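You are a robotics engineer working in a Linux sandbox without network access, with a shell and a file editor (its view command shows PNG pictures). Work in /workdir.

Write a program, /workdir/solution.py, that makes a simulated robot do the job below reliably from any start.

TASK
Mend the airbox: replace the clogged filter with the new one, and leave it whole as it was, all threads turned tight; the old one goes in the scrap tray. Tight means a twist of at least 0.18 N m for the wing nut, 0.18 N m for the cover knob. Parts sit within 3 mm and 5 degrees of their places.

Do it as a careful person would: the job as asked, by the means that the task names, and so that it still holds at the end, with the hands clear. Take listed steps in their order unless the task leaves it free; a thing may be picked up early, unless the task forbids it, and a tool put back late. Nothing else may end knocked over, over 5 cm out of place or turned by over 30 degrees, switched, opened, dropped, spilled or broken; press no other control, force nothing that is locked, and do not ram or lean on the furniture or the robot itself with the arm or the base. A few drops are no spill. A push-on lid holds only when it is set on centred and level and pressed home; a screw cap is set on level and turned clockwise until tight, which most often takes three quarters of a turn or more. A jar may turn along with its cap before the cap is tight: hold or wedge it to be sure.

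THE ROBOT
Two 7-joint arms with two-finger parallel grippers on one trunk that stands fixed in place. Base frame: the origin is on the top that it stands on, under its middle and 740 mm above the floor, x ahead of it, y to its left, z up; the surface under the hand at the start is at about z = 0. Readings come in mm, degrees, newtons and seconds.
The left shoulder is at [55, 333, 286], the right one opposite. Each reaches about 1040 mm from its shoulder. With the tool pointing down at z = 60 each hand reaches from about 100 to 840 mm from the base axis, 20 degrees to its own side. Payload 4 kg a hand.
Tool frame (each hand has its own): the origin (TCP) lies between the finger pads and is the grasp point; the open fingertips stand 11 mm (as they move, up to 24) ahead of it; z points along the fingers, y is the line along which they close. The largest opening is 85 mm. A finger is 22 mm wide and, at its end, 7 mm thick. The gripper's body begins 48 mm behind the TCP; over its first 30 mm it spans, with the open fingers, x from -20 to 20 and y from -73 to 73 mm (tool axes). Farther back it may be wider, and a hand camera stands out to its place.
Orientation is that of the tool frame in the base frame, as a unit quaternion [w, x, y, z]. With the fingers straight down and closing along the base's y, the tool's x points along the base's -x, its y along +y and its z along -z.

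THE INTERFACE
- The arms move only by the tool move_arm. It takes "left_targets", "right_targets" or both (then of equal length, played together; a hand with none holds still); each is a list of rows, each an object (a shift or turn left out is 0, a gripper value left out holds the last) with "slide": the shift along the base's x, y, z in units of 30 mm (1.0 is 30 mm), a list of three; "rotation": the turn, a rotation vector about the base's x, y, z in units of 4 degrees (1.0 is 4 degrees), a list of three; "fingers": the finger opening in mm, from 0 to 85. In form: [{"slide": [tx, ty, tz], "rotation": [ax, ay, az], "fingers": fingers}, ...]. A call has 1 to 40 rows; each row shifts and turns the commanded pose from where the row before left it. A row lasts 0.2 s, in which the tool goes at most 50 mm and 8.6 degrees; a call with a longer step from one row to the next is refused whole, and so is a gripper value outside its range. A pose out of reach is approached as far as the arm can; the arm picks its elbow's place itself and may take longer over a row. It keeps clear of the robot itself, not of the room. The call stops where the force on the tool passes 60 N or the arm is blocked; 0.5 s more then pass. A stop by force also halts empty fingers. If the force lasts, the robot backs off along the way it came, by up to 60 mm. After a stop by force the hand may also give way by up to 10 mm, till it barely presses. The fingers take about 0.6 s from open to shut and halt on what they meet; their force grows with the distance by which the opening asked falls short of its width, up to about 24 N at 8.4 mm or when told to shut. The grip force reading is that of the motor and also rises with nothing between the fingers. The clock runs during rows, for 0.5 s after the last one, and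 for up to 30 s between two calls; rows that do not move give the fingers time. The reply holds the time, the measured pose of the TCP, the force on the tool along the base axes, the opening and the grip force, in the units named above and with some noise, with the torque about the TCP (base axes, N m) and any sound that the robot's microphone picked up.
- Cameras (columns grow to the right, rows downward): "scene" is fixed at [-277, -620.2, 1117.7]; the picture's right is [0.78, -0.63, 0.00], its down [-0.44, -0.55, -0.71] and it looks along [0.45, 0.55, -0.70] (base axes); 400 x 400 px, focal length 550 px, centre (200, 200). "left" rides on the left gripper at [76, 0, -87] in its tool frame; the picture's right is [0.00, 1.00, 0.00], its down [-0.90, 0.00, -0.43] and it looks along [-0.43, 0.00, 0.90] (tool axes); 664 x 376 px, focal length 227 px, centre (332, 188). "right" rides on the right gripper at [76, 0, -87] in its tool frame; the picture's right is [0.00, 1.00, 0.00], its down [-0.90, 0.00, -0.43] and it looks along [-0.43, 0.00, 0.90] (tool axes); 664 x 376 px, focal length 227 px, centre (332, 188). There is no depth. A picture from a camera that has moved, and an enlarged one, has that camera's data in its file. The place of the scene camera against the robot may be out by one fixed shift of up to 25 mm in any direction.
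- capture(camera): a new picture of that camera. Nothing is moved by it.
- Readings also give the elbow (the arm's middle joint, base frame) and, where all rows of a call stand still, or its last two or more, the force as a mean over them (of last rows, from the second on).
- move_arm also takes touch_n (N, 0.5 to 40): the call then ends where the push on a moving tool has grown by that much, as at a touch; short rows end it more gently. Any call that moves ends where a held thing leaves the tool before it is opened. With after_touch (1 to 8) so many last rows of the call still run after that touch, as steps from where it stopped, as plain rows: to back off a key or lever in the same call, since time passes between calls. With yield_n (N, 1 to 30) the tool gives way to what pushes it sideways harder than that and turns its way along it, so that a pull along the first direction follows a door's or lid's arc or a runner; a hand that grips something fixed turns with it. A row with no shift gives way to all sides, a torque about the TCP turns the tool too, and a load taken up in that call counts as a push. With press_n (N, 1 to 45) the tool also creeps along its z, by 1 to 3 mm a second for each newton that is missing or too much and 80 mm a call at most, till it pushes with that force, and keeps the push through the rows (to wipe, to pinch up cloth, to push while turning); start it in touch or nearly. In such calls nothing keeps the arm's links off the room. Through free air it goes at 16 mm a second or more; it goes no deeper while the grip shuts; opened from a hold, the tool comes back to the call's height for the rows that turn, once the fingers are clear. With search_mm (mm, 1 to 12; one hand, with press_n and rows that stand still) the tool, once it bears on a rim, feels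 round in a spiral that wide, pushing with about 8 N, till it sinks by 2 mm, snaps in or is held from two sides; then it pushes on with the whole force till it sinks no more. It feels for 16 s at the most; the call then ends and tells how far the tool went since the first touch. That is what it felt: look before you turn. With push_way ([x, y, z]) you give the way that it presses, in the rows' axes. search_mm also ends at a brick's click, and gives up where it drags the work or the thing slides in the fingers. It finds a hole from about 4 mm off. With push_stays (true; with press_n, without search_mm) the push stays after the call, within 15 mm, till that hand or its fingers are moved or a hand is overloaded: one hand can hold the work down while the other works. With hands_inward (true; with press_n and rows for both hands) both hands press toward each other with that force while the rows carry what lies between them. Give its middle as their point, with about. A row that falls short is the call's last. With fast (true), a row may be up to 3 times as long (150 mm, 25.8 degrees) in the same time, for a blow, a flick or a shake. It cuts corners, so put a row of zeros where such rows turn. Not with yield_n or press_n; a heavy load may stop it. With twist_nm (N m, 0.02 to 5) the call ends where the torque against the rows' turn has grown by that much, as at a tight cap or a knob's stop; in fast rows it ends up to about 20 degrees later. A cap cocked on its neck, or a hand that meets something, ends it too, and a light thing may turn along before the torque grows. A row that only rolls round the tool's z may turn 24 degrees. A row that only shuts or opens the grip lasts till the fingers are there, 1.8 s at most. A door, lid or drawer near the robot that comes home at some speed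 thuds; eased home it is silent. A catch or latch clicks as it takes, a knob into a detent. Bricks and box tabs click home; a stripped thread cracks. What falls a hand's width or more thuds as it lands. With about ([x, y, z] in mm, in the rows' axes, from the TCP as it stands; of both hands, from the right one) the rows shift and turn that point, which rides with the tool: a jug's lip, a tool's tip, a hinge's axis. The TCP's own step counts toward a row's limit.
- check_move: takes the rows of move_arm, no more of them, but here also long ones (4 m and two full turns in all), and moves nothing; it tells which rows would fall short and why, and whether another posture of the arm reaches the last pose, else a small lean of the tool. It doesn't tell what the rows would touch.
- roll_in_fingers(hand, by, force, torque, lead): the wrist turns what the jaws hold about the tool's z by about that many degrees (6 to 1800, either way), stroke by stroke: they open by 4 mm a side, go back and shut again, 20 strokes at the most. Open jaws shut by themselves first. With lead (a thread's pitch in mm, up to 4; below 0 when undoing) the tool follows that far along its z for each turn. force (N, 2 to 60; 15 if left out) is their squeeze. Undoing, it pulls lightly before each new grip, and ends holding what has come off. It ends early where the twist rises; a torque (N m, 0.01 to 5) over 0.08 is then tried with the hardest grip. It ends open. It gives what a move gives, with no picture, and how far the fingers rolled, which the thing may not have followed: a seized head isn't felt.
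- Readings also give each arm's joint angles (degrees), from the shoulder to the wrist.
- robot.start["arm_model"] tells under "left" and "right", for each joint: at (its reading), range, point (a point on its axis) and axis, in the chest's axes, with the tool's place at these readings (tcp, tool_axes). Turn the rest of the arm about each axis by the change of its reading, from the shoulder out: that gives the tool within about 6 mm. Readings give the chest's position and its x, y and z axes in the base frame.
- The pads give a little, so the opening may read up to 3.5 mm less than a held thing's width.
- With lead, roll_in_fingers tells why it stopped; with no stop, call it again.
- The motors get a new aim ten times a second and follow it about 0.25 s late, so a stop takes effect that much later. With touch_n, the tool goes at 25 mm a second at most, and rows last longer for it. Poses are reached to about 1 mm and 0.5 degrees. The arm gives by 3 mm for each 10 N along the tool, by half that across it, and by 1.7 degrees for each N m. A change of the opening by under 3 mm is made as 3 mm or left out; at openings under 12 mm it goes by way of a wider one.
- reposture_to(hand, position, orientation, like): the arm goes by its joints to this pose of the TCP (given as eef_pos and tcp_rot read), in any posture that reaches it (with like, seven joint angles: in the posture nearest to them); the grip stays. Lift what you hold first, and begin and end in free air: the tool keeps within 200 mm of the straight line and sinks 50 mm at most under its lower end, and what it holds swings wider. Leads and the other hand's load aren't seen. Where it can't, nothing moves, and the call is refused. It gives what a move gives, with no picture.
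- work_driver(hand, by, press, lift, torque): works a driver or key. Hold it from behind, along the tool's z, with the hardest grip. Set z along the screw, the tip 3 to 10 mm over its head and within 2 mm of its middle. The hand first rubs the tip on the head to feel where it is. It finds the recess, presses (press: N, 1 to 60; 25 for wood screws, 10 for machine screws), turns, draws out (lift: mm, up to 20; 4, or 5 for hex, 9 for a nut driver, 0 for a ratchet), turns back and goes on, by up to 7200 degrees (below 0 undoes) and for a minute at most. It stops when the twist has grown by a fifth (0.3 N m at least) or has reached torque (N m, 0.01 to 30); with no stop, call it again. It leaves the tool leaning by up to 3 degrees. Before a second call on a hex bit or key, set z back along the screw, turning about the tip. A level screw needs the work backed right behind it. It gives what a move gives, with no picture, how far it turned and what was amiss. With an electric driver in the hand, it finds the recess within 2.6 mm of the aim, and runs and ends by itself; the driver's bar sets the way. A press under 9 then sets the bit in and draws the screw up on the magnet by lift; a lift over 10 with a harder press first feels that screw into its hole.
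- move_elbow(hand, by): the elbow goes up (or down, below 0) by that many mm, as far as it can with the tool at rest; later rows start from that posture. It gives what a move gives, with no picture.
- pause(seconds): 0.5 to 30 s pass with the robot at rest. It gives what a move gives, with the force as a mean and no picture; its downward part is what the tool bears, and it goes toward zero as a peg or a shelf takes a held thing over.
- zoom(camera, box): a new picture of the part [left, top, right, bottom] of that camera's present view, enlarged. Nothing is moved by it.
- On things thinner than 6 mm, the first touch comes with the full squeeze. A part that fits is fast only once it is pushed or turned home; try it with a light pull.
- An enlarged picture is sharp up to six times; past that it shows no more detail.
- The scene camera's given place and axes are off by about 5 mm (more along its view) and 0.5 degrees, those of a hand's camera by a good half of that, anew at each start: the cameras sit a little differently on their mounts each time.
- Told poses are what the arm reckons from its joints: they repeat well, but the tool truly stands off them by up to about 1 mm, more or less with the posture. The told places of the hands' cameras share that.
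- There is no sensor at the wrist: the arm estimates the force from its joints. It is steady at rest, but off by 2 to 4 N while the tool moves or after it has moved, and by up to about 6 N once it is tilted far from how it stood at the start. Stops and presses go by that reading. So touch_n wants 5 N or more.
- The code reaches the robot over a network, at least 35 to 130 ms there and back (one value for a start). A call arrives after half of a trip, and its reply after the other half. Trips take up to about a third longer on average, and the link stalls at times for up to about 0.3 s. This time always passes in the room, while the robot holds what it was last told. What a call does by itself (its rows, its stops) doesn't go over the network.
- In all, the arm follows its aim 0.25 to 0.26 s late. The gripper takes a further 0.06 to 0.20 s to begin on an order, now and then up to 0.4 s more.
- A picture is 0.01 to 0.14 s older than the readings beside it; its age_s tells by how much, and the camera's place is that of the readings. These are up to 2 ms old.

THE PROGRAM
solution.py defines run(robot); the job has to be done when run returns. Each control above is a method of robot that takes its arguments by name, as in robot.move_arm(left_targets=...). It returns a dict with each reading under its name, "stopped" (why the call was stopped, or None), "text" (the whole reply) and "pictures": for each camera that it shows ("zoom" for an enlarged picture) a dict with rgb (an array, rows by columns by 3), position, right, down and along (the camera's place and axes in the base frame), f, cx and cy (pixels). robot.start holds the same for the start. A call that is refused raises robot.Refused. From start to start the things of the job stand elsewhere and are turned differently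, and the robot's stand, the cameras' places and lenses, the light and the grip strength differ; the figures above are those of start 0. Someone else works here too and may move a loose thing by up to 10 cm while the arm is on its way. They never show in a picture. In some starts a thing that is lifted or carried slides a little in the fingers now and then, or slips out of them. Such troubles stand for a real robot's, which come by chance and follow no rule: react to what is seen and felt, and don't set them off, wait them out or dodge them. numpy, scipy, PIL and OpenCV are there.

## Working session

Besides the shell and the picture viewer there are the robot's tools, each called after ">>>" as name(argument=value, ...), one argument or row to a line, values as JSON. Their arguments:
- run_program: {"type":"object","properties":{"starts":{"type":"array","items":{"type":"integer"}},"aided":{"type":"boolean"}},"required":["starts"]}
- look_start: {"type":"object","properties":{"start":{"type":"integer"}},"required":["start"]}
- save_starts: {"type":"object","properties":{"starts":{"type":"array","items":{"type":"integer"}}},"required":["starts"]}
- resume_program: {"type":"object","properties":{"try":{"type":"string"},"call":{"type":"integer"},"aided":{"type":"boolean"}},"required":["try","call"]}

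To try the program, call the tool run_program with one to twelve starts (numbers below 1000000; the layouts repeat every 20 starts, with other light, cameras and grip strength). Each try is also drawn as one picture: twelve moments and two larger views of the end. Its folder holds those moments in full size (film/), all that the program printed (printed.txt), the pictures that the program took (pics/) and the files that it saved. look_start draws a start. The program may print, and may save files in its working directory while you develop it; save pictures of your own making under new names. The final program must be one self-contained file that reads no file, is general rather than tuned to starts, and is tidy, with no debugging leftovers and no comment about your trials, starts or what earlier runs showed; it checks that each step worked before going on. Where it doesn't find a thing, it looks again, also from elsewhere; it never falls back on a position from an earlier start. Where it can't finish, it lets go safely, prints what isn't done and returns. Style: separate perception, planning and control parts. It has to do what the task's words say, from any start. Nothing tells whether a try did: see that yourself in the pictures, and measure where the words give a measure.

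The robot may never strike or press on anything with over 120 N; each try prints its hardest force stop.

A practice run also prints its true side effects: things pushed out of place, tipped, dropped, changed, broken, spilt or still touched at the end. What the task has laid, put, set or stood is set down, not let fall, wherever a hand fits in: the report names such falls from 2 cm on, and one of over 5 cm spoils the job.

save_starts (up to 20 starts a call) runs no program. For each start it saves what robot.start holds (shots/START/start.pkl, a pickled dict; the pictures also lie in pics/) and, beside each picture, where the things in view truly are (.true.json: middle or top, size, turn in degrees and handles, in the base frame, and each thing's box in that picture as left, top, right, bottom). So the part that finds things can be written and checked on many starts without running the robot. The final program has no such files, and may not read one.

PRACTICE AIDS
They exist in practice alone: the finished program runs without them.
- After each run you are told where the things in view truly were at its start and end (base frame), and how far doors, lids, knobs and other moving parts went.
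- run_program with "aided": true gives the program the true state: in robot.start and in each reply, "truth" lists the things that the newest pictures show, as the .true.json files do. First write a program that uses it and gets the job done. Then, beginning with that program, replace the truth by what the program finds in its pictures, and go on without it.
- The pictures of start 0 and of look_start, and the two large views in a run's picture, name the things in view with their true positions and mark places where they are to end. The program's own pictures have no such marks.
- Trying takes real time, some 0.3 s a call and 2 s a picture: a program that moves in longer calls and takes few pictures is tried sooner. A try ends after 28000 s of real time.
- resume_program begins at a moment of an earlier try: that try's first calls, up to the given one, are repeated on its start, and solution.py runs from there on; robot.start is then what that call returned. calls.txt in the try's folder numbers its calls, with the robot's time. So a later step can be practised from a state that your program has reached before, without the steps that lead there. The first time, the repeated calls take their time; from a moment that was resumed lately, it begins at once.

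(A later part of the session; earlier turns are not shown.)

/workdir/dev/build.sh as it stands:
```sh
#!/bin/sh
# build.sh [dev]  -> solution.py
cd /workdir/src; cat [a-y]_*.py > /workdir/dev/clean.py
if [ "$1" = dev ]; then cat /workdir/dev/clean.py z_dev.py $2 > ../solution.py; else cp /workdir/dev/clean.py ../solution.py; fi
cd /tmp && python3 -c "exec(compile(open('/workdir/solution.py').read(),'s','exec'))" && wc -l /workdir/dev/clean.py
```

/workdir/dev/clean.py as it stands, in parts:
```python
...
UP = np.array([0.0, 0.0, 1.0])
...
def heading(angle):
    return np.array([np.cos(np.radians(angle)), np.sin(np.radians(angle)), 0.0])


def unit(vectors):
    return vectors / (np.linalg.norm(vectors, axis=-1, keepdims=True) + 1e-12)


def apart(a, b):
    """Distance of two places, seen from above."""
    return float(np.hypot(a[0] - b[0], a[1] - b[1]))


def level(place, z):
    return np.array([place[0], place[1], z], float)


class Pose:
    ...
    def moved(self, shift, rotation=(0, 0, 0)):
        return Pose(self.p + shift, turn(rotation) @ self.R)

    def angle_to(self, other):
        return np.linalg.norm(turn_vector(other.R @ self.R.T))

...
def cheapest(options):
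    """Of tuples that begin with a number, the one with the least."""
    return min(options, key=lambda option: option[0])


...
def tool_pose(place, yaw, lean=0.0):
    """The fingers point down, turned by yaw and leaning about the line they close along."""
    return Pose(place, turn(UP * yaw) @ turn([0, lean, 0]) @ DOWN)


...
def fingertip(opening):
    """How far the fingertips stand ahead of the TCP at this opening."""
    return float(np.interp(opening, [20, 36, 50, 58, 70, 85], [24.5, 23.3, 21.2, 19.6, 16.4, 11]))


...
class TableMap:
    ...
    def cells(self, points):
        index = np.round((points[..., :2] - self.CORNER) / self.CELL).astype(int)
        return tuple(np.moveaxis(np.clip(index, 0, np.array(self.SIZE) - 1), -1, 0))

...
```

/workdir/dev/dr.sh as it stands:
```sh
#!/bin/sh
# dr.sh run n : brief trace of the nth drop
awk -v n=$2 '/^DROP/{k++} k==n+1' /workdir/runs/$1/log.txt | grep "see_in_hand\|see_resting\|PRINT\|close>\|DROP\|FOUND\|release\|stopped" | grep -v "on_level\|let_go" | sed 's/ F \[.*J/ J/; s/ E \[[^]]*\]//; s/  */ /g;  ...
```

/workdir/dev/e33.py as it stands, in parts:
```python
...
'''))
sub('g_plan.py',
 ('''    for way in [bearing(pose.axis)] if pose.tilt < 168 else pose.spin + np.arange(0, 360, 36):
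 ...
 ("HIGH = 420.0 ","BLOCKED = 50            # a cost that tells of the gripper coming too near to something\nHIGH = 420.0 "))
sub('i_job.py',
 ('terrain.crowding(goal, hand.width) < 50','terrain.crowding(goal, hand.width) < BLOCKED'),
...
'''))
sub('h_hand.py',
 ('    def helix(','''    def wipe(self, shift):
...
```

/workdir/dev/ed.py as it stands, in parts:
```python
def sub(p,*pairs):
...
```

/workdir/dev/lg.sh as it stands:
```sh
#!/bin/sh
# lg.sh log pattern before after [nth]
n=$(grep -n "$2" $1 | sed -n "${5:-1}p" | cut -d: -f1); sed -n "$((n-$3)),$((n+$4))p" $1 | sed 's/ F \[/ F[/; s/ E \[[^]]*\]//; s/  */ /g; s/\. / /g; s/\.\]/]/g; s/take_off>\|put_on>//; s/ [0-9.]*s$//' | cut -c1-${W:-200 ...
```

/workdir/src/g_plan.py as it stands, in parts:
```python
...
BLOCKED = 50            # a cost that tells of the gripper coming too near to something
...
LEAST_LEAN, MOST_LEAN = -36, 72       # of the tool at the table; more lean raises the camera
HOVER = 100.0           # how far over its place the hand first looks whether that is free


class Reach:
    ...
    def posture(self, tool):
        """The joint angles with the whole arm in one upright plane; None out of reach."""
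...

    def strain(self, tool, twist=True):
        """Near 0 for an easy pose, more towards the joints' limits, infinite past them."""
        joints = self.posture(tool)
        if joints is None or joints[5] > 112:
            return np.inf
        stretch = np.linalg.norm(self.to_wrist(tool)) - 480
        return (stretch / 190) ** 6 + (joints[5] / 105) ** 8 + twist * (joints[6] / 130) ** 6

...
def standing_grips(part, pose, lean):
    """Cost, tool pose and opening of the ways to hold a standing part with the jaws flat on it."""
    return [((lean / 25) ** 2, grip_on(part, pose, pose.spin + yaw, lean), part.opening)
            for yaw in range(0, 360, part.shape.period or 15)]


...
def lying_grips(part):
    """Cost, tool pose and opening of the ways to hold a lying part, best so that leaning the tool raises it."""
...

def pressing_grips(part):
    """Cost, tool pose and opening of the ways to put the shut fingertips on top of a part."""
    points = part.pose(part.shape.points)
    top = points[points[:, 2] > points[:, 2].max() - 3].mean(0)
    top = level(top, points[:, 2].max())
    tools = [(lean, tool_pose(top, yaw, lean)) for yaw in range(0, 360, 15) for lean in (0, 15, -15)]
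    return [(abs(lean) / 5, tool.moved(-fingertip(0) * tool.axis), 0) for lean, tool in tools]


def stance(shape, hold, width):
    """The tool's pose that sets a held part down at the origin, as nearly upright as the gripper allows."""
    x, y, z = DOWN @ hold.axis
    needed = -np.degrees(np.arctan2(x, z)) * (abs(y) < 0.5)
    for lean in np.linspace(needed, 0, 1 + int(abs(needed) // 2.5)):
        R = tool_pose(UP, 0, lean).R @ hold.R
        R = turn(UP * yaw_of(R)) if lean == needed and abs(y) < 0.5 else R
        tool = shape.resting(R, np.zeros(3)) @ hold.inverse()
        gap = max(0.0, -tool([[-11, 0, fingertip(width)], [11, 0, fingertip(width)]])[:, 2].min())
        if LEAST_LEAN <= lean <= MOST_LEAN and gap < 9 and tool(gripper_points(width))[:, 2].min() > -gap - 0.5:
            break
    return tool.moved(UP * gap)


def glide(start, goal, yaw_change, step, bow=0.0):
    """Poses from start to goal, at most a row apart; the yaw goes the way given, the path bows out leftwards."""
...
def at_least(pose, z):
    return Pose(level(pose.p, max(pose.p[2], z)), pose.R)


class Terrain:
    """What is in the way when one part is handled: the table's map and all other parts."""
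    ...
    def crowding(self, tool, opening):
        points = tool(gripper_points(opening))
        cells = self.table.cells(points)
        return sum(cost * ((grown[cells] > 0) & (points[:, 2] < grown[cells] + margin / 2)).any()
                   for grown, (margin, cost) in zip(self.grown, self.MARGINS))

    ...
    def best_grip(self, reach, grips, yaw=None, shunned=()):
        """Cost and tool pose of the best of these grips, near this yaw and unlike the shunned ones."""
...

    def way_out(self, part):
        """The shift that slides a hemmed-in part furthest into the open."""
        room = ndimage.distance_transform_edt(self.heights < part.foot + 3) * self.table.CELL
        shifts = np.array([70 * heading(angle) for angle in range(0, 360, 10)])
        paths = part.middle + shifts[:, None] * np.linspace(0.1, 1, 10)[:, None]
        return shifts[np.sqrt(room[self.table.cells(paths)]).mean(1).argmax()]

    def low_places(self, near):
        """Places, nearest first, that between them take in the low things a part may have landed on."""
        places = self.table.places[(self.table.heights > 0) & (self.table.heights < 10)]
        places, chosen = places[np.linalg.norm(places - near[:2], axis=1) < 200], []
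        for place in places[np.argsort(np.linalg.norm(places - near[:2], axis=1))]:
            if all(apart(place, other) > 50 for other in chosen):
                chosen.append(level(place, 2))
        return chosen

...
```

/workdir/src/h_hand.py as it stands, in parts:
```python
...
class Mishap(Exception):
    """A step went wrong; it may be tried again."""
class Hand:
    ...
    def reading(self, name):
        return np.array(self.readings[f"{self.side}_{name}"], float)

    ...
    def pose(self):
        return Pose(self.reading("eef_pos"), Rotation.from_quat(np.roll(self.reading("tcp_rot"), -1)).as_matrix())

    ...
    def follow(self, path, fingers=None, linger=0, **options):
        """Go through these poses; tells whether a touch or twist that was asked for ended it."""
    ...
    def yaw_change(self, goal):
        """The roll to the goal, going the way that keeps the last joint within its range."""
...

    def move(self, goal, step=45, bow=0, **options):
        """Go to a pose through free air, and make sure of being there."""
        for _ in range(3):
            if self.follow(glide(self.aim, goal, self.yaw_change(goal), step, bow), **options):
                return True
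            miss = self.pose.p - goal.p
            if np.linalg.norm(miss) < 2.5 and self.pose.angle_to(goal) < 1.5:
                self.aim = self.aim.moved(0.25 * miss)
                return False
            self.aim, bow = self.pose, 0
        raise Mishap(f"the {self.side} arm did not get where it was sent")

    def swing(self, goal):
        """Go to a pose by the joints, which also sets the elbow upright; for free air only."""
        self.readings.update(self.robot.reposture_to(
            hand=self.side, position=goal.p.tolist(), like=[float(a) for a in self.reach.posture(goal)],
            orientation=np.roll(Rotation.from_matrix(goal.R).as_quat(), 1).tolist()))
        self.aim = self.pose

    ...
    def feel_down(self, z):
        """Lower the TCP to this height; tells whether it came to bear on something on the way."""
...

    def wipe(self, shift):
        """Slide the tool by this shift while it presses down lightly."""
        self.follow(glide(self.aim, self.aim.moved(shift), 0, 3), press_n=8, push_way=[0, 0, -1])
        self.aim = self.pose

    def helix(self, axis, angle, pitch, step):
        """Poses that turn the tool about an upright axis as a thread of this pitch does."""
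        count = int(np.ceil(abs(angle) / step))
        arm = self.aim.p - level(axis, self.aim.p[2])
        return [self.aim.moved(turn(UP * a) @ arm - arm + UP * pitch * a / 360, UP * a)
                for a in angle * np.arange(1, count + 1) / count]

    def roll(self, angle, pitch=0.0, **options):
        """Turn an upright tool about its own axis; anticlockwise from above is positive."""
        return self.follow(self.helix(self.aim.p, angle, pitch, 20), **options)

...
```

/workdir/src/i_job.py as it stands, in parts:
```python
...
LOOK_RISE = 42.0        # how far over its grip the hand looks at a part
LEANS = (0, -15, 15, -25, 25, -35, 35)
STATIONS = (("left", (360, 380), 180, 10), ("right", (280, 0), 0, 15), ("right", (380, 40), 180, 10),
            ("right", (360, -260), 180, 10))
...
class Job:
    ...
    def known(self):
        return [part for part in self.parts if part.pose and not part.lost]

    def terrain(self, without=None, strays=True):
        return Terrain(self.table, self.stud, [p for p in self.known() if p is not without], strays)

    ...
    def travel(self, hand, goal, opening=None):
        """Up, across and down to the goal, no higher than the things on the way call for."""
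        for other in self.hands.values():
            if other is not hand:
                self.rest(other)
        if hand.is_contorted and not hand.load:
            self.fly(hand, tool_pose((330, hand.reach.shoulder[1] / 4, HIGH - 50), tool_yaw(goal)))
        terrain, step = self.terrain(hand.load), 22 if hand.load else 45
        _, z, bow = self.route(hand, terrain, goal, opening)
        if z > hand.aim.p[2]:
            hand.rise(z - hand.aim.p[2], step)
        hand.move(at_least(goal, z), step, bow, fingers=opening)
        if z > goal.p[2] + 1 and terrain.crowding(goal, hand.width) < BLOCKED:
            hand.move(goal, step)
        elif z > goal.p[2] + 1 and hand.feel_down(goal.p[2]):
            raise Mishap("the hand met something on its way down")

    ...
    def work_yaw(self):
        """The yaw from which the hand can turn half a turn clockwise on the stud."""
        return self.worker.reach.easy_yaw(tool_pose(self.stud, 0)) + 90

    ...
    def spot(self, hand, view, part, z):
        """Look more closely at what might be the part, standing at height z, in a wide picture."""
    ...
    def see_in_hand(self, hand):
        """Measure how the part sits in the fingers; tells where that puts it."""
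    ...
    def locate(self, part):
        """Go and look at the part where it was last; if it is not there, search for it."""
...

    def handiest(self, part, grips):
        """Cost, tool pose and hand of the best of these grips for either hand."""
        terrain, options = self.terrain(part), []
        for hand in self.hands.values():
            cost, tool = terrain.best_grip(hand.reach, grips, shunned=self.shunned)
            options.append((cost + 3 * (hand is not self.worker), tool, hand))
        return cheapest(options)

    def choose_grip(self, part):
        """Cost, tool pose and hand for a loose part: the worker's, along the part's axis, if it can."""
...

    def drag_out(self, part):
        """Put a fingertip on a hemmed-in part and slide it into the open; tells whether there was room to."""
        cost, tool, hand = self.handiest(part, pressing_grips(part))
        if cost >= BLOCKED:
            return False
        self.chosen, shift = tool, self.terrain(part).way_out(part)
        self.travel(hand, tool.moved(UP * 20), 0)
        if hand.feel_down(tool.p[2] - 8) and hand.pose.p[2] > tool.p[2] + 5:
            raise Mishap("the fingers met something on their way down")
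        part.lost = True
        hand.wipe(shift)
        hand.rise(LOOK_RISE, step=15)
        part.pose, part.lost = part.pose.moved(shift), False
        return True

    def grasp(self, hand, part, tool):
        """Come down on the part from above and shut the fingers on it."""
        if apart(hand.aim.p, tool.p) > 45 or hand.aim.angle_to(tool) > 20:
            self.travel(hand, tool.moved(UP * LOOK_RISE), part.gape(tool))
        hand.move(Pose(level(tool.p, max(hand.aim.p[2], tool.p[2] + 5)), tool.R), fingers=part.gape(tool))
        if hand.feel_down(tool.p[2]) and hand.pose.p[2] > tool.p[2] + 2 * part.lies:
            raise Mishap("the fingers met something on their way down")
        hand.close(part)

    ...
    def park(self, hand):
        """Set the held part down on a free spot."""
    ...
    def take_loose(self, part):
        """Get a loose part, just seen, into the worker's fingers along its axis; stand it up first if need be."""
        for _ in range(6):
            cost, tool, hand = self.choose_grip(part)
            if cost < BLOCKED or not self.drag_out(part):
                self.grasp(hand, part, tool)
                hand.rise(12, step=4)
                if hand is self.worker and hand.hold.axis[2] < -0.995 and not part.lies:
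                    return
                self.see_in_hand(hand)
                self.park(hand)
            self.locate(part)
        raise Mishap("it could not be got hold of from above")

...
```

```bash
cd /workdir/dev; cat ed.py; cat > e34.py <<'E'
from ed import sub
sub('h_hand.py',
('self.helix(self.aim.p, angle, pitch, 20)','self.helix(self.aim.p, angle, pitch, 12)'),
('''    def swing(self, goal):''','''    def cross(self, goal, step, bow, fingers):
        """Go a long way through free air, in legs, lifting the elbow wherever it has swung out."""
        path = glide(self.aim, goal, self.yaw_change(goal), step, bow)
        for leg in np.array_split(path, np.ceil(len(path) / 12)):
            self.raise_elbow()
            self.follow(list(leg), fingers)
        self.raise_elbow()
        if not self.is_at(goal):
            self.move(goal, step)

    def raise_elbow(self):
        sunk = self.reach.elbow_height(self.aim) - self.reading("elbow")[2]
        if sunk > 40:
            self.readings.update(self.robot.move_elbow(hand=self.side, by=float(sunk)))

    def swing(self, goal):'''),
('''            miss = self.pose.p - goal.p
            if np.linalg.norm(miss) < 2.5 and self.pose.angle_to(goal) < 1.5:
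                self.aim = self.aim.moved(0.25 * miss)
                return False
''','''            if self.is_at(goal):
                self.aim = self.aim.moved(0.25 * (self.pose.p - goal.p))
                return False
'''),
('''    def move(self, goal, step=45''','''    def is_at(self, goal):
        return np.linalg.norm(self.pose.p - goal.p) < 2.5 and self.pose.angle_to(goal) < 1.5

    def move(self, goal, step=45'''),
(('    def wipe(self, shift):','    def helix('),''),
)
sub('g_plan.py',
('''    def strain(self, tool, twist=True):''','''    def elbow_height(self, tool):
        joints = self.posture(tool)
        return self.shoulder[2] + (self.upper * np.cos(np.radians(joints[1])) if joints else 0)

    def strain(self, tool, twist=True):'''),
(('def pressing_grips(part):','def stance('),''),
(('    def way_out(self, part):','    def low_places('),'''    def shoves(self, part):
        """Cost, tool pose and opening of the ways to set the shut fingers behind a part and push it into the open."""
        room = ndimage.distance_transform_edt(self.heights < part.foot + 3) * self.table.CELL
        outline, options = part.pose(part.shape.points) - part.middle, []
        for angle in range(0, 360, 15):
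            way = heading(angle)
            ahead = room[self.table.cells(part.middle + way * np.linspace(0, SHOVE, 6)[:, None])]
            behind = part.middle + way * ((outline @ way).min() - 14)
            for side, rise in itertools.product((-90, 90), (3, 8)):
                tool = tool_pose(level(behind, part.foot + rise + fingertip(0)), angle + side)
                cost = max(self.crowding(tool.moved(way * SHOVE * share), 0) for share in (0.5, 1))
                if ahead.min() > min(ahead[0], part.shape.radius) - 4:
                    options.append((cost + rise / 3 + max(0, 70 - ahead[-1]) / 3, tool, 0))
        return options

'''),
('''HOVER = 100.0           # how far over its place the hand first looks whether that is free
''','''HOVER = 100.0           # how far over its place the hand first looks whether that is free
SHOVE = 60.0            # how far a hemmed-in part is pushed
'''),
)
sub('i_job.py',
('hand.move(at_least(goal, z), step, bow, fingers=opening)','hand.cross(at_least(goal, z), step, bow, opening)'),
(('    def drag_out(self, part):','    def grasp('),'''    def make_room(self, part):
        """Set aside a loose neighbour of a hemmed-in part, or push the part clear; tells whether either could be done."""
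        for other in sorted(self.known(), key=lambda other: apart(other.middle, part.middle)):
            stands = other.foot < 2 and not other.lies and other not in (part, self.tray)
            if stands and apart(other.middle, part.middle) < other.shape.radius + 40 + 0.5 * other.shape.height:
                self.locate(other)
                cost, tool, hand = self.choose_grip(other)
                if cost < BLOCKED:
                    self.carry_aside(hand, other, tool)
                    return True
        cost, tool, hand = self.handiest(part, self.terrain(part).shoves(part))
        if cost >= BLOCKED:
            return False
        self.chosen, shift = tool, SHOVE * unit(level(part.middle - tool.p, 0))
        self.travel(hand, tool.moved(UP * 30), 0)
        if hand.feel_down(tool.p[2]):
            raise Mishap("the fingers met something on their way down")
        part.lost = True
        hand.move(tool.moved(shift), step=4, touch_n=10)
        part.pose, part.lost = part.pose.moved(level(hand.pose.p - tool.p, 0) - shift / 8), False
        hand.move(hand.aim.moved(-shift / 15))
        hand.rise(LOOK_RISE, step=15)
        return True

    def carry_aside(self, hand, part, tool):
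        """Take a loose part with this grip and stand it on a free spot."""
        self.grasp(hand, part, tool)
        hand.rise(12, step=4)
        self.see_in_hand(hand)
        self.park(hand)

'''),
(('''            if cost < BLOCKED or not self.drag_out(part):''','''            self.locate(part)
        raise Mishap("it could not be got'''),'''            if hand is self.worker and cost < BLOCKED and not part.lies and tool.axis @ part.pose.axis < -0.995:
                self.grasp(hand, part, tool)
                return hand.rise(12, step=4)
            if cost < BLOCKED or not self.make_room(part):
                self.carry_aside(hand, part, tool)
'''),
)
E
python3 e34.py && cd .. && dev/build.sh dev && sed -n '/def take_loose/,/threads/p' src/i_job.py
```

```text
def sub(p,*pairs):
    p='/workdir/src/'+p; s=open(p).read()
    for a,b in pairs:
        if isinstance(a,tuple):
            i=s.index(a[0]); j=s.index(a[1],i) if a[1] else len(s); s=s[:i]+b+s[j:]
        else:
            assert s.count(a)==1,(a,s.count(a)); s=s.replace(a,b)
    open(p,'w').write(s)
1846 /workdir/dev/clean.py
    def take_loose(self, part):
        """Get a loose part, just seen, into the worker's fingers along its axis; stand it up first if need be."""
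        for _ in range(6):
            cost, tool, hand = self.choose_grip(part)
            if hand is self.worker and cost < BLOCKED and not part.lies and tool.axis @ part.pose.axis < -0.995:
                self.grasp(hand, part, tool)
                return hand.rise(12, step=4)
            if cost < BLOCKED or not self.make_room(part):
                self.carry_aside(hand, part, tool)
            self.locate(part)
        raise Mishap("it could not be got hold of from above")

    # ---------------------------------------------------------------- threads
```

```bash
cd /workdir/dev; cat > e35.py <<'E'
from ed import sub
sub('g_plan.py',
('''def stance(shape, hold, width):''','''def all_grips(part):
    return lying_grips(part) if part.lies else [grip for lean in LEANS for grip in standing_grips(part, part.pose, lean)]


def stance(shape, hold, width):'''),
('''HOVER = 100.0 ''','''LEANS = (0, -15, 15, -25, 25, -35, 35)      # tried on a standing part
HOVER = 100.0 '''),
)
sub('i_job.py',
('LEANS = (0, -15, 15, -25, 25, -35, 35)\n',''),
('''    def terrain(self, without=None, strays=True):
        return Terrain(self.table, self.stud, [p for p in self.known() if p is not without], strays)''',
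'''    def terrain(self, *without, strays=True):
        return Terrain(self.table, self.stud, [part for part in self.known() if part not in without], strays)'''),
(('    def handiest(self','''        if cost >= BLOCKED:
            return False
        self.chosen, shift'''),'''    def handiest(self, terrain, grips):
        """Cost, tool pose and hand of the best of these grips for either hand."""
        options = []
        for hand in self.hands.values():
            cost, tool = terrain.best_grip(hand.reach, grips, shunned=self.shunned)
            options.append((cost + 3 * (hand is not self.worker), tool, hand))
        return cheapest(options)

    def choose_grip(self, part):
        """Cost, tool pose and hand for a loose part: the worker's, along the part's axis, if it can."""
        hand, terrain = self.worker, self.terrain(part)
        grips = lying_grips(part) if part.lies else standing_grips(part, part.pose, 0)
        cost, tool = terrain.best_grip(hand.reach, grips, self.work_yaw(), self.shunned)
        if cost >= BLOCKED:
            cost, tool, hand = self.handiest(terrain, all_grips(part))
        if tool is None:
            raise Mishap("it is out of reach")
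        self.chosen = tool
        return cost, tool, hand

    def clear_neighbour(self, part):
        """Set aside a loose part that keeps the fingers from this one; tells whether there was any."""
        loose = [other for other in self.known() if other.foot < 2 and other not in (part, self.tray)]
        if self.handiest(self.terrain(part, *loose), all_grips(part))[0] >= BLOCKED or not loose:
            return False
        other = min(loose, key=lambda other: apart(other.middle, part.middle) - other.shape.bound)
        self.locate(other)
        cost, tool, hand = self.choose_grip(other)
        if cost < BLOCKED:
            self.carry_aside(hand, other, tool)
        return cost < BLOCKED

    def shove(self, part):
        """Push a hemmed-in part into the open with the shut fingers; tells whether there was room to."""
        terrain = self.terrain(part)
        cost, tool, hand = self.handiest(terrain, terrain.shoves(part))
'''),
('if cost < BLOCKED or not self.make_room(part):','if cost < BLOCKED or not (self.clear_neighbour(part) or self.shove(part)):'),
)
E
python3 e35.py && cd .. && dev/build.sh dev zz_drops.txt; grep -n "terrain(" src/i_job.py | grep -v "def " | cut -c1-150
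```

```text
1854 /workdir/dev/clean.py
99:        terrain, step = self.terrain(hand.load), 22 if hand.load else 45
115:        known = self.terrain(hand.load, strays=False).grown[1]
266:        terrain, outlook = self.terrain(part), tool.moved(-LOOK_RISE * tool.axis)
306:        terrain = self.terrain()
315:        shape, view, terrain = part.shape, hand.look(), self.terrain(strays=False)
346:        hand, terrain = self.worker, self.terrain(part)
359:        if self.handiest(self.terrain(part, *loose), all_grips(part))[0] >= BLOCKED or not loose:
370:        terrain = self.terrain(part)
424:        terrain, standing = self.terrain(part), stance(part.shape, hand.hold, hand.span)
592:            terrain, options = self.terrain(part), []
618:        return self.terrain(self.old).best_grip(self.worker.reach, tools)
```

```bash
cd /workdir; sed -i 's/job.knob,job.cover,job.nut\]/job.knob,job.nut,job.retainer]/' src/zz_drops.txt; dev/build.sh dev zz_drops.txt
```

```text
1854 /workdir/dev/clean.py
```

>>> run_program(
  starts=[40,43,46,51,57,48],
  aided=true,
)

```text
start 40: the program ran to its end; ended at 1575 s after 1140 calls; force stops 0; side effects: none; picture: runs/025_start40/film.png
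truly, at the start (base frame, mm): new filter middle [425.0, 236.0, 25.0], turned -55.0 degrees; airbox cover middle [250.0, 150.0, 80.0], turned -90.0 degrees; cover knob middle [250.0, 150.0, 136.0], turned -90.0 degrees; scrap tray top [370.0, -230.0, 4.0], turned -90.0 degrees; ball bearing middle [290.0, -90.0, 7.0], turned -85.0 degrees; leaflet middle [612.0, 242.0, 133.0], turned -89.0 degrees; scrap tray middle [370.0, -230.0, 15.0], turned -90.0 degrees
truly, at the end (base frame, mm): new filter middle [425.0, 236.0, 25.0], turned -55.0 degrees; filter retainer middle [400.0, -70.0, 6.0], turned -90.0 degrees; airbox cover middle [401.0, 90.0, 44.0], turned -86.0 degrees; wing nut middle [296.0, 54.0, 7.0], turned -18.0 degrees; cover knob middle [199.0, 10.0, 12.0], turned -119.0 degrees; clogged filter middle [250.0, 150.0, 61.0], turned -90.0 degrees; scrap tray top [370.0, -230.0, 4.0], turned -90.0 degrees; scrap tray middle [370.0, -230.0, 15.0], turned -90.0 degrees
  wing nut: the fingers did not close on it squarely
  wing nut: it could not be got hold of from above
  wing nut: it could not be got hold of from above
  wing nut: it could not be got hold of from above
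  wing nut: it could not be got hold of from above
  wing nut: it could not be got hold of from above
0 wing nut FAILED [96, 97, 97, 97, 97, 96] 1099s

start 43: the program ran to its end; ended at 3102 s after 1567 calls; force stops 0; side effects: none; picture: runs/025_start43/film.png
truly, at the start (base frame, mm): new filter middle [320.0, 273.0, 25.0], turned 65.0 degrees; airbox cover middle [200.0, 100.0, 80.0], turned -90.0 degrees; cover knob middle [200.0, 100.0, 136.0], turned -90.0 degrees; scrap tray top [320.0, -280.0, 4.0], turned -90.0 degrees; leaflet middle [557.0, 80.0, 133.0], turned -94.0 degrees; ball bearing middle [240.0, -140.0, 7.0], turned -85.0 degrees; scrap tray middle [320.0, -280.0, 15.0], turned -90.0 degrees
truly, at the end (base frame, mm): new filter middle [421.0, -170.0, 25.0], turned -6.0 degrees; filter retainer middle [360.0, 191.0, 6.0], turned 52.0 degrees; airbox cover middle [350.0, -3.0, 44.0], turned -87.0 degrees; wing nut middle [358.0, -131.0, 10.0], turned 120.0 degrees; cover knob middle [-31.0, -381.0, 14.0], turned -105.0 degrees; clogged filter middle [200.0, 100.0, 61.0], turned -90.0 degrees; scrap tray top [320.0, -280.0, 4.0], turned -90.0 degrees; scrap tray middle [320.0, -280.0, 15.0], turned -90.0 degrees
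  wing nut: something lies where it was to stand
clearing the right hand: the right arm did not get where it was sent
  wing nut: the fingers did not close on it squarely
  wing nut: the right arm did not get where it was sent
clearing the right hand: the right arm did not get where it was sent
  wing nut: the fingers did not close on it squarely
  wing nut: something lies where it was to stand
clearing the right hand: the right arm did not get where it was sent
0 wing nut OK [179, 97, 97, 118, 118, 118] 1193s
1 cover knob OK [53] 137s
2 retainer OK [0] 63s
  wing nut: something lies where it was to stand
clearing the right hand: something lies where it was to stand
  wing nut: the right arm did not get where it was sent
clearing the right hand: the right arm did not get where it was sent
3 wing nut OK [179, 96, 0] 335s
4 new filter OK [1] 96s
  cover knob: the right arm did not get where it was sent
clearing the right hand: the right arm did not get where it was sent
  cover knob: it is nowhere to be seen
  cover knob: it is out of reach
  cover knob: it is out of reach
  cover knob: the left arm did not get where it was sent
  cover knob: the left arm did not get where it was sent
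5 cover knob FAILED [179, 53, 53] 682s

start 46: the program ran to its end; ended at 658 s after 391 calls; force stops 0; side effects: none; picture: runs/025_start46/film.png
truly, at the start (base frame, mm): new filter middle [362.0, 444.0, 25.0], turned 11.0 degrees; airbox cover middle [283.0, 212.0, 80.0], turned -135.0 degrees; cover knob middle [283.0, 212.0, 136.0], turned -135.0 degrees; scrap tray top [99.0, -141.0, 4.0], turned -135.0 degrees; leaflet middle [592.0, 156.0, 133.0], turned -147.0 degrees; ball bearing middle [141.0, 14.0, 7.0], turned -130.0 degrees; scrap tray middle [99.0, -141.0, 15.0], turned -135.0 degrees
truly, at the end (base frame, mm): new filter middle [362.0, 444.0, 25.0], turned 11.0 degrees; filter retainer middle [240.0, -50.0, 6.0], turned -135.0 degrees; airbox cover middle [180.0, 110.0, 44.0], turned -135.0 degrees; wing nut middle [120.0, 437.0, 10.0], turned 154.0 degrees; cover knob middle [279.0, 50.0, 12.0], turned 47.0 degrees; clogged filter middle [283.0, 212.0, 61.0], turned -135.0 degrees; scrap tray top [99.0, -141.0, 4.0], turned -135.0 degrees; oil bottle middle [240.0, -424.0, 102.0], turned -125.0 degrees
looking for the wing nut: the right arm did not get where it was sent
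looking for the wing nut: it is out of reach
looking for the wing nut: it is out of reach
looking for the wing nut: the right arm did not get where it was sent
  wing nut: it is nowhere to be seen
  wing nut: the right arm did not get where it was sent
  wing nut: it is out of reach
  wing nut: it is out of reach
  wing nut: it is out of reach
  wing nut: it is out of reach
0 wing nut FAILED [180] 177s

start 51: the program ran to its end; ended at 1248 s after 804 calls; force stops 0; side effects: none; picture: runs/025_start51/film.png
truly, at the start (base frame, mm): new filter middle [234.0, 430.0, 25.0], turned 173.0 degrees; airbox cover middle [250.0, 150.0, 80.0], turned -90.0 degrees; cover knob middle [250.0, 150.0, 136.0], turned -90.0 degrees; scrap tray top [370.0, -230.0, 4.0], turned -90.0 degrees; leaflet middle [511.0, 365.0, 133.0], turned -93.0 degrees; ball bearing middle [290.0, -90.0, 7.0], turned -85.0 degrees; spray can middle [690.0, 650.0, 98.0], turned -100.0 degrees; scrap tray middle [370.0, -230.0, 15.0], turned -90.0 degrees
truly, at the end (base frame, mm): new filter middle [258.0, -11.0, 25.0], turned 150.0 degrees; filter retainer middle [422.0, -70.0, 6.0], turned 158.0 degrees; airbox cover middle [400.0, 50.0, 44.0], turned -90.0 degrees; wing nut middle [520.0, 29.0, 10.0], turned -178.0 degrees; cover knob middle [179.0, -29.0, 12.0], turned -180.0 degrees; clogged filter middle [250.0, 150.0, 61.0], turned -90.0 degrees; scrap tray top [370.0, -230.0, 4.0], turned -90.0 degrees; scrap tray middle [370.0, -230.0, 15.0], turned -90.0 degrees; leaflet middle [511.0, 365.0, 133.0], turned -93.0 degrees
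0 wing nut OK [0] 50s
1 cover knob OK [53] 52s
2 retainer OK [0] 26s
3 wing nut OK [0] 91s
4 new filter OK [1] 51s
5 cover knob OK [0] 26s
6 wing nut OK [118] 166s
7 retainer OK [0] 31s

start 57: the program ran to its end; ended at 1972 s after 1066 calls; force stops 0; side effects: wa knob on the floor; picture: runs/025_start57/film.png
truly, at the start (base frame, mm): new filter middle [491.0, 378.0, 25.0], turned -119.0 degrees; airbox cover middle [283.0, 212.0, 80.0], turned -135.0 degrees; cover knob middle [283.0, 212.0, 136.0], turned -135.0 degrees; scrap tray top [99.0, -141.0, 4.0], turned -135.0 degrees; leaflet middle [496.0, 39.0, 133.0], turned -151.0 degrees; ball bearing middle [141.0, 14.0, 7.0], turned -130.0 degrees; scrap tray middle [99.0, -141.0, 15.0], turned -135.0 degrees
truly, at the end (base frame, mm): new filter middle [198.0, 288.0, 25.0], turned -9.0 degrees; filter retainer middle [239.0, 69.0, 6.0], turned -163.0 degrees; airbox cover middle [221.0, -49.0, 44.0], turned -135.0 degrees; wing nut middle [440.0, 191.0, 10.0], turned -50.0 degrees; clogged filter middle [282.0, 213.0, 61.0], turned -134.0 degrees; scrap tray top [99.0, -141.0, 4.0], turned -135.0 degrees; oil bottle middle [240.0, -424.0, 102.0], turned -125.0 degrees
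0 wing nut OK [0] 50s
1 cover knob OK [0] 33s
setup it slipped out of the fingers
2 retainer OK [0] 27s
  wing nut: stopped in row 23 (right hand): the arm was blocked (forearm on something outside)
clearing the right hand: something lies where it was to stand
  wing nut: it found no way there; nothing moved
3 wing nut OK [180, 0] 284s
4 new filter OK [0] 48s
  cover knob: it is nowhere to be seen
  cover knob: it is nowhere to be seen
  cover knob: it is nowhere to be seen
  cover knob: it is nowhere to be seen
  cover knob: it is nowhere to be seen
  cover knob: it is nowhere to be seen
5 cover knob FAILED [] 900s

start 48: the program ran to its end; ended at 1323 s after 750 calls; force stops 0; side effects: none; picture: runs/025_start48/film.png
truly, at the start (base frame, mm): new filter middle [221.0, 322.0, 25.0], turned 12.0 degrees; airbox cover middle [200.0, -50.0, 80.0], turned -90.0 degrees; cover knob middle [200.0, -50.0, 136.0], turned -90.0 degrees; scrap tray top [320.0, -430.0, 4.0], turned -90.0 degrees; leaflet middle [507.0, 62.0, 133.0], turned -70.0 degrees; ball bearing middle [240.0, -290.0, 7.0], turned -85.0 degrees; scrap tray middle [320.0, -430.0, 15.0], turned -90.0 degrees
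truly, at the end (base frame, mm): new filter middle [221.0, 322.0, 25.0], turned 12.0 degrees; filter retainer middle [339.0, -11.0, 6.0], turned 149.0 degrees; airbox cover middle [360.0, -128.0, 44.0], turned -92.0 degrees; wing nut middle [207.0, -98.0, 15.0], turned 1.0 degrees; cover knob middle [419.0, -230.0, 12.0], turned 168.0 degrees; clogged filter middle [200.0, -50.0, 61.0], turned -89.0 degrees; scrap tray top [320.0, -430.0, 4.0], turned -90.0 degrees; scrap tray middle [320.0, -430.0, 15.0], turned -90.0 degrees; ball bearing middle [240.0, -290.0, 7.0], turned -85.0 degrees
fetch wing nut: the fingers did not close on it squarely
  wing nut: the fingers did not close on it squarely
0 wing nut OK [96, 97] 219s
1 cover knob OK [172] 212s
2 retainer OK [0] 31s
  wing nut: the fingers met something on their way down
  wing nut: the fingers met something on their way down
  wing nut: the fingers met something on their way down
  wing nut: the fingers met something on their way down
  wing nut: the fingers met something on their way down
  wing nut: the fingers met something on their way down
3 wing nut FAILED [0, 0, 0, 0, 0, 0] 260s
```

```bash
cd /workdir; W=170 dev/dr.sh 025_start43 0 | head -40; echo; W=170 dev/dr.sh 025_start40 0 | head -24
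```

```text
DROP wing nut [220 -70 150.47] 60
 v070  see_resting wing nut met 0.45 [ 32 136.39 10.53] tilt 178.5 spin 164
FOUND wing nut [ 32.26 136.2 9.88] tilt 179
#317 t577 r carry_aside>grasp>close>fingers 3 [ 36.4 140.3 26.1] yaw -138 w 36.9 J [ 69 63 -22 71 -2 75 -41.] 
 v071  carry_aside>see_in_hand wing nut met [0.49, 0.49, 0.49] [ 32.65 136.42 30.37] tilt 179.5 spin -62 T [33, 136, 22] [12, 31] 132 180
 v073  carry_aside>park>see_in_hand wing nut met [0.5, 0.52, 0.48] [188.23 -37.83 38.35] tilt 76.3 spin 43 T [182, -31, 40] [31, 50] -137 77
#328 t596 r carry_aside>park>feel_down>rise 11 [192.6 -43.1 32 ] yaw -48 w 36.9 J [-15 76 -37 122 -31 35 155.] 
 v074  carry_aside>park>see_in_hand wing nut met [0.5, 0.52, 0.48] [187.46 -37.75 34.49] tilt 76.4 spin 43 T [181, -30, 37] [27, 47] -137 77
#333 t601 r carry_aside>park>feel_down>rise 10 [192.8 -43.3 31.7] yaw -48 w 36.9 J [-15 76 -37 122 -31 34 154.] 
 v075  carry_aside>park>see_in_hand wing nut met [0.52, 0.51, 0.49] [187.33 -37.93 34.41] tilt 76.1 spin 43 T [181, -31, 36] [26, 46] -137 77
#338 t605 r carry_aside>park>feel_down>rise 10 [192.4 -43.5 32.3] yaw -48 w 36.9 J [-16 76 -37 122 -30 34 154.] 
PRINT wing nut: something lies where it was to stand
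PRINT clearing the right hand: the right arm did not get where it was sent
 v077  see_resting wing nut met 0.47 [237.76 16.97 8.32] tilt 97 spin 156 T [237, 17, 7] [-6, 20] 171 97
FOUND wing nut [237.07 16.99 6.91] tilt 97
#367 t665 r carry_aside>grasp>feel_down>rise 11 [238.3 17.6 27.1] yaw -101 w 53.1 J [ 51 44 -20 107 24 44 -7.] 
#370 t668 r carry_aside>grasp>close>fingers 3 [236.8 19.6 29.5] yaw -101 w 14.7 J [ 51 44 -21 106 23 44 -7.] 
PRINT wing nut: the fingers did not close on it squarely
 v079  see_resting wing nut met 0.43 [231.57 14.52 7.77] tilt 96.5 spin -145 T [231, 15, 7] [-6, 20] -129 97
FOUND wing nut [231.14 14.72 6.92] tilt 97
 v081  see_resting wing nut met 0.4 [217.45 -29.74 6.31] tilt 118 spin -58 T [217, -30, 6] [-6, 18] -58 118
#400 t721 r carry_aside>grasp>close>fingers 3 [211.2 -33.8 24.9] yaw 33 w 36.9 J [ 54 35 -19 136 81 17 65.] 
 v082  carry_aside>see_in_hand wing nut met [0.37, 0.36, 0.36] [223.7 -25.76 22.82] tilt 118.9 spin -61 T [217, -30, 18] [7, 30] -58 118
PRINT wing nut: the right arm did not get where it was sent
PRINT clearing the right hand: the right arm did not get where it was sent
 v084  see_resting wing nut met 0 NONE T [279, -178, 6] [-6, 18] 170 118
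 v146  see_resting wing nut met 0.52 [ 279.36 -177.71 5.92] tilt 118 spin -11 T [279, -178, 6] [-6, 18] 170 118
FOUND wing nut [ 279.41 -177.72 5.98] tilt 118
#515 t1087 r shove>move 15 [ 274 -178.1 33.6] yaw -75 w 0 J [ 23 31 -17 140 43 13 26.] 
 v148  see_resting wing nut met 0.49 [ 257.3 -184.41 6.13] tilt 118.1 spin -3 T [256, -184, 6] [-6, 18] 178 118
#530 t1114 r shove>move 16 [ 246.2 -190.1 33.4] yaw -60 w 0 J [ -9 59 -76 144 82 57 -9.] 
 v150  see_resting wing nut met 0.4 [ 229.98 -199.77 5.82] tilt 118.3 spin -4 T [229, -200, 6] [-6, 18] 177 118
#545 t1144 l shove>move 16 [ 240.3 -194.6 28.8] yaw 120 w 0 J [ 54 55 -31 82 32 52 -35.] 
 v152  see_resting wing nut met 0.52 [ 223.05 -206.54 9.07] tilt 117.9 spin 3 T [220, -208, 6] [-6, 18] -176 118
#555 t1160 l carry_aside>grasp>close>fingers 3 [ 223.7 -205.9 24.6] yaw -176 w 15.3 J [ 64 53 -16 80 17 49 -89.] 
 v153  carry_aside>see_in_hand wing nut met [0.13, 0.15, 0.14] NONE T [217, -212, 18] [7, 29] -149 109
 v153  carry_aside>see_in_hand wing nut met [0.19, 0.15, 0.19] NONE T [217, -212, 18] [7, 29] -149 109
 v153  carry_aside>see_in_hand wing nut met [0.21, 0.43, 0.21] [ 215.81 -201.47 21.46] tilt 111.7 spin 32 T [217, -212, 18] [7, 29] -149 109
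 v155  carry_aside>park>see_in_hand wing nut met [0.55, 0.56, 0.5] [202.63 -61.97 41.16] tilt 111.6 spin -39 T [197, -70, 38] [27, 49] 151 109
#563 t1171 l carry_aside>park>feel_down>rise 11 [203.8 -72.3 24.2] yaw 124 w 14.7 J [ 50 45 -30 109 36 36 -47.] 

DROP wing nut [300 30 123.28] -30
 v057  see_resting wing nut met 0.67 [296.13 53.4 6.99] tilt 96.4 spin 179 T [296, 54, 7] [-6, 20] -18 97
FOUND wing nut [296.27 53.4 7.29] tilt 96
 v059  clear_neighbour>see_resting cover met 0.59 [398.94 88.83 43.73] tilt 0 spin -0 T [400, 90, 44] [0, 88] -90 0
#309 t507 r clear_neighbour>carry_aside>grasp>close>fingers 3 [397.7 88.7 91.7] yaw -45 w 0 J [ 41 45 -17 84 15 54 72.] 
PRINT wing nut: the fingers did not close on it squarely
 v061  see_resting wing nut met 0.63 [296.15 53.28 7.17] tilt 97.3 spin 180 T [296, 54, 7] [-6, 20] -18 97
FOUND wing nut [296.29 53.29 7.45] tilt 97
 v063  clear_neighbour>see_resting cover met 0.04 [389.49 77.11 46.2 ] tilt 113.3 spin 61 T [456, 18, 44] [0, 88] -89 0
 v067  clear_neighbour>see_resting cover met 0.6 [455.68 17.85 44.15] tilt 0 spin -0 T [456, 18, 44] [0, 88] -89 0
#334 t540 r clear_neighbour>carry_aside>grasp>close>fingers 3 [455.5 16.9 91.9] yaw -60 w 54.1 J [ 32 43 -15 86 13 52 69.] 
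 v068  clear_neighbour>carry_aside>see_in_hand cover met [0.71, 0.71, 0.27] [455.59 17.56 13.03] tilt 0.3 spin -0 T [456, 18, 57] [13, 101] -89 0
 v070  clear_neighbour>carry_aside>park>see_in_hand cover met [0.72, 0.71, 0.71] [399.53 89.54 30.34] tilt 0.3 spin -0 T [400, 90, 74] [30, 118] -89 0
#341 t548 r clear_neighbour>carry_aside>park>feel_down>rise 11 [401 89.4 91.7] yaw -60 w 54.1 J [ 42 45 -15 83 13 54 60.] 
#344 t550 r clear_neighbour>carry_aside>park>release>fingers 3 [400.7 89.4 91.6] yaw -60 w 76.2 J [ 42 45 -15 83 13 54 60.] 
 v072  see_resting wing nut met 0.64 [296.34 53.28 7.06] tilt 96.9 spin 179 T [296, 54, 7] [-6, 20] -18 97
 v074  clear_neighbour>see_resting cover met 0.61 [399.7 89.26 43.92] tilt 0 spin -0 T [400, 90, 44] [0, 88] -89 0
#359 t572 r clear_neighbour>carry_aside>grasp>close>fingers 3 [399.6 88.8 92.5] yaw -75 w 54.1 J [ 44 44 -11 84 10 53 47.] 
 v075  clear_neighbour>carry_aside>see_in_hand cover met [0.71, 0.71, 0.26] [399.33 88.79 12.28] tilt 0.3 spin -0 T [400, 89, 56] [12, 100] -89 0
 v077  clear_neighbour>carry_aside>park>see_in_hand cover met [0.71, 0.71, 0.25] [399.83 88.91 30.71] tilt 0.3 spin 0 T [400, 90, 75] [31, 119] -89 0
#366 t579 r clear_neighbour>carry_aside>park>feel_down>rise 11 [400.8 89.5 92.8] yaw -75 w 54.1 J [ 44 44 -12 84 10 53 46.] 
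#369 t582 r clear_neighbour>carry_aside>park>release>fingers 3 [400.7 89.4 92.7] yaw -75 w 76.2 J [ 44 44 -12 83 10 53 46.] 
 v079  see_resting wing nut met 0.62 [296.07 53.25 7.32] tilt 97.5 spin 180 T [296, 54, 7] [-6, 20] -18 97
 v081  clear_neighbour>see_resting cover met 0.61 [399.8 89.48 43.6 ] tilt 0 spin 0 T [401, 90, 44] [0, 88] -89 0
```

```bash
cd /workdir; W=230 dev/lg.sh runs/025_start43/log.txt "something lies" 14 5; echo; W=230 dev/lg.sh runs/025_start46/log.txt "did not get" 6 1;  echo; W=260 dev/lg.sh runs/025_start57/log.txt "forearm on" 6 1
```

```text
#330 t598 r recover>take_loose>carry_aside>park>lower_onto>feel_down>rise 1 [192.4 -43.2 31 ] yaw -48 w 36.9 F[ 4.3 -0.2 2.9] Mz 0.12 J [-15 76 -37 122 -31 34 155] 
#331 t599 r recover>take_loose>carry_aside>park>lower_onto>rise 3 [192.4 -43.1 38.6] yaw -48 w 36.9 F[ 3.9 0.1 -0.9] Mz -0.06 J [-15 75 -37 123 -31 35 154] 
 v074 recognise recover>take_loose>carry_aside>park>lower_onto>see_in_hand wing nut met [0.5, 0.52, 0.48] [187.46 -37.75 34.49] tilt 76.4 spin 43 col 0.50 T [181.0, -30.0, 37.0] [27.0, 47.0] -137.0 77
 v074 on_level recover>take_loose>carry_aside>park>lower_onto>see_in_hand wing nut met [0.48] [187.4 -37.65 34.43] tilt 77.7 spin 44 col 0.49 T [181.0, -30.0, 37.0] [27.0, 47.0] -137.0 77
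#333 t601 r recover>take_loose>carry_aside>park>lower_onto>feel_down>rise 10 [192.8 -43.3 31.7] yaw -48 w 36.9 F[ 4 -0.8 0.3] Mz -0.09 J [-15 76 -37 122 -31 34 154] stopped in row 4 (right hand): the force on the tool changed by a
#334 t602 r recover>take_loose>carry_aside>park>lower_onto>feel_down>rise 1 [192.7 -43.1 30.8] yaw -48 w 36.9 F[ 3.2 -1.3 5 ] Mz -0.16 J [-15 76 -37 122 -31 34 154] 
#335 t602 r recover>take_loose>carry_aside>park>lower_onto>feel_down>rise 1 [192.7 -43.2 31.1] yaw -48 w 36.9 F[ 3.6 -1 4.1] Mz -0.03 J [-15 76 -37 122 -30 34 154] 
#336 t604 r recover>take_loose>carry_aside>park>lower_onto>rise 3 [192.5 -43.5 38.5] yaw -48 w 36.9 F[ 2.8 -1.2 -0.7] Mz -0.21 J [-16 76 -38 123 -30 35 154] 
 v075 recognise recover>take_loose>carry_aside>park>lower_onto>see_in_hand wing nut met [0.52, 0.51, 0.49] [187.33 -37.93 34.41] tilt 76.1 spin 43 col 0.49 T [181.0, -31.0, 36.0] [26.0, 46.0] -137.0 77
 v075 on_level recover>take_loose>carry_aside>park>lower_onto>see_in_hand wing nut met [0.47] [187.26 -37.84 34.37] tilt 77.4 spin 43 col 0.49 T [181.0, -31.0, 36.0] [26.0, 46.0] -137.0 77
#338 t605 r recover>take_loose>carry_aside>park>lower_onto>feel_down>rise 10 [192.4 -43.5 32.3] yaw -48 w 36.9 F[ 4.4 -0.2 0.4] Mz 0.03 J [-16 76 -37 122 -30 34 154] stopped in row 4 (right hand): the force on the tool changed by 
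#339 t606 r recover>take_loose>carry_aside>park>lower_onto>feel_down>rise 1 [192.3 -43.3 31.6] yaw -48 w 36.9 F[3.2 0.3 3.3] Mz 0.06 J [-16 76 -37 122 -30 34 154] 
#340 t607 r recover>take_loose>carry_aside>park>lower_onto>feel_down>rise 1 [192.4 -43.4 31.9] yaw -48 w 36.9 F[ 2.8 -0.6 2.4] Mz -0.08 J [-16 76 -37 122 -30 34 154] 
#341 t608 r recover>take_loose>carry_aside>park>lower_onto>rise 3 [192.2 -43.4 39.5] yaw -48 w 36.9 F[ 3.6 -1.2 -0.3] Mz -0.09 J [-16 75 -38 123 -30 35 154] 
PRINT wing nut: something lies where it was to stand
#342 t610 r let_go>unload>park>travel>rise 4 [192.1 -43.6 118.2] yaw -48 w 36.9 F[ 3.4 -0.1 -1.1] Mz -0.06 J [-18 63 -43 127 -34 40 148] 
#343 t614 r let_go>unload>park>travel>cross 12 [243 -13.3 117.2] yaw -81 w 36.9 F[ 2 0.5 -2.2] Mz 0.1 J [-39 107 -84 145 -65 -33 169] 
#344 t617 r let_go>unload>park>travel>cross 11 [244.1 -13.4 117 ] yaw -82 w 36.9 F[ 2.5 0 -1.6] Mz 0.11 J [-38 95 -73 145 -42 -19 146] 
#345 t622 r let_go>unload>park>travel>cross>move 36 [244.5 -13.7 117 ] yaw -82 w 36.9 F[ 3.5 -0.2 -2.7] Mz 0.22 J [-29 75 -52 145 52 -21 52] 
#346 t623 r let_go>unload>park>travel>cross>move 9 [244.5 -13.7 117 ] yaw -82 w 36.9 F[ 3.5 -0.2 -2.6] Mz 0.22 J [-29 75 -52 145 52 -21 52] 

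#299 t496 l recover>locate>inspect>travel>rest>fly>swing [279.7, 560.4, 420.3] J [-33.2, 0.2, 13.9, 85.6, -0.4, 94.1, 47.0] like [-45 0 0 86 0 94 45] 
#300 t498 r recover>locate>inspect>travel>cross 9 [234 51.1 419.8] yaw -166 w 46.0 F[ 0.2 0.6 -0.6] Mz 0.05 J [ 45 11 -40 79 23 87 -70] 
#301 t500 r recover>locate>inspect>travel>cross 9 [164.4 261.8 419.8] yaw -158 w 46.0 F[-2.4 -0.7 -0.9] Mz -0.14 J [ 80 37 -35 45 48 98 -77] 
#302 t501 r recover>locate>inspect>travel>cross>move 1 [164.7 261.5 419.9] yaw -158 w 46.0 F[-2.2 -0.8 -1.1] Mz -0.13 J [ 79 37 -35 45 48 98 -77] 
#303 t502 r recover>locate>inspect>travel>cross>move 4 [164.7 261.5 419.9] yaw -158 w 46.0 F[-2.2 -0.7 -1 ] Mz -0.13 J [ 79 37 -35 45 48 98 -77] 
#304 t502 r recover>locate>inspect>travel>cross>move 4 [164.8 261.5 419.8] yaw -158 w 46.0 F[-2.1 -0.7 -1 ] Mz -0.13 J [ 79 37 -35 45 48 98 -77] 
PRINT looking for the wing nut: the right arm did not get where it was sent
#305 t504 r recover>locate>let_go>withdraw>fingers 3 [164.9 262 420.2] yaw -158 w 54.0 F[-1.3 0.2 -0.7] Mz -0.07 J [ 79 37 -35 45 48 98 -77] 

 v105 recognise recover>take_loose>carry_aside>see_in_hand wing nut met [0.58, 0.52, 0.52] [217.99 302.84 22.62] tilt 117.3 spin -18 col 0.94 T [215.0, 295.0, 18.0] [6.0, 30.0] 163.0 117
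#491 t811 r recover>take_loose>carry_aside>park>travel>rise 10 [215.1 291.8 246.5] yaw 72 w 36.7 F[-1.4 0.7 -1.3] Mz -0.11 J [ 84 52 27 39 -21 92 -176] 
#492 t814 r recover>take_loose>carry_aside>park>travel>cross 11 [228.5 181.6 247.7] yaw 133 w 36.7 F[ 0.9 2.4 -0.3] Mz -0.34 J [ 92 46 25 55 3 94 -119] 
#493 t817 r recover>take_loose>carry_aside>park>travel>cross 11 [293.7 138.9 246.8] yaw -165 w 36.7 F[-3.6 2.9 -1 ] Mz -0.43 J [ 108 26 28 108 51 42 -107] 
#494 t821 r recover>take_loose>carry_aside>park>travel>cross 10 [395.5 156.1 247.7] yaw -109 w 36.7 F[-3.4 0.3 0.8] Mz -0.51 J [ 83 43 61 130 47 -76 -45] 
#495 t828 r recover>take_loose>carry_aside>park>travel>feel_down>rise 36 [396.2 158 180.8] yaw -108 w 36.7 F[-3.4 -0.1 1.9] Mz -0.4 J [ 56 43 20 131 35 -71 -16] the right forearm leant on something, up to 63 N | hardest press of base, trunk or arm so far: 61 N
PRINT wing nut: stopped in row 23 (right hand): the arm was blocked (forearm on something outside)
#496 t829 r let_go>unload>park>travel>rise 4 [396.3 158 250.1] yaw -108 w 36.7 F[-4 0.3 0.6] Mz -0.63 J [ 57 31 21 130 41 -59 -22] hardest press of base, trunk or arm so far: 61 N | stops so far: 1
```

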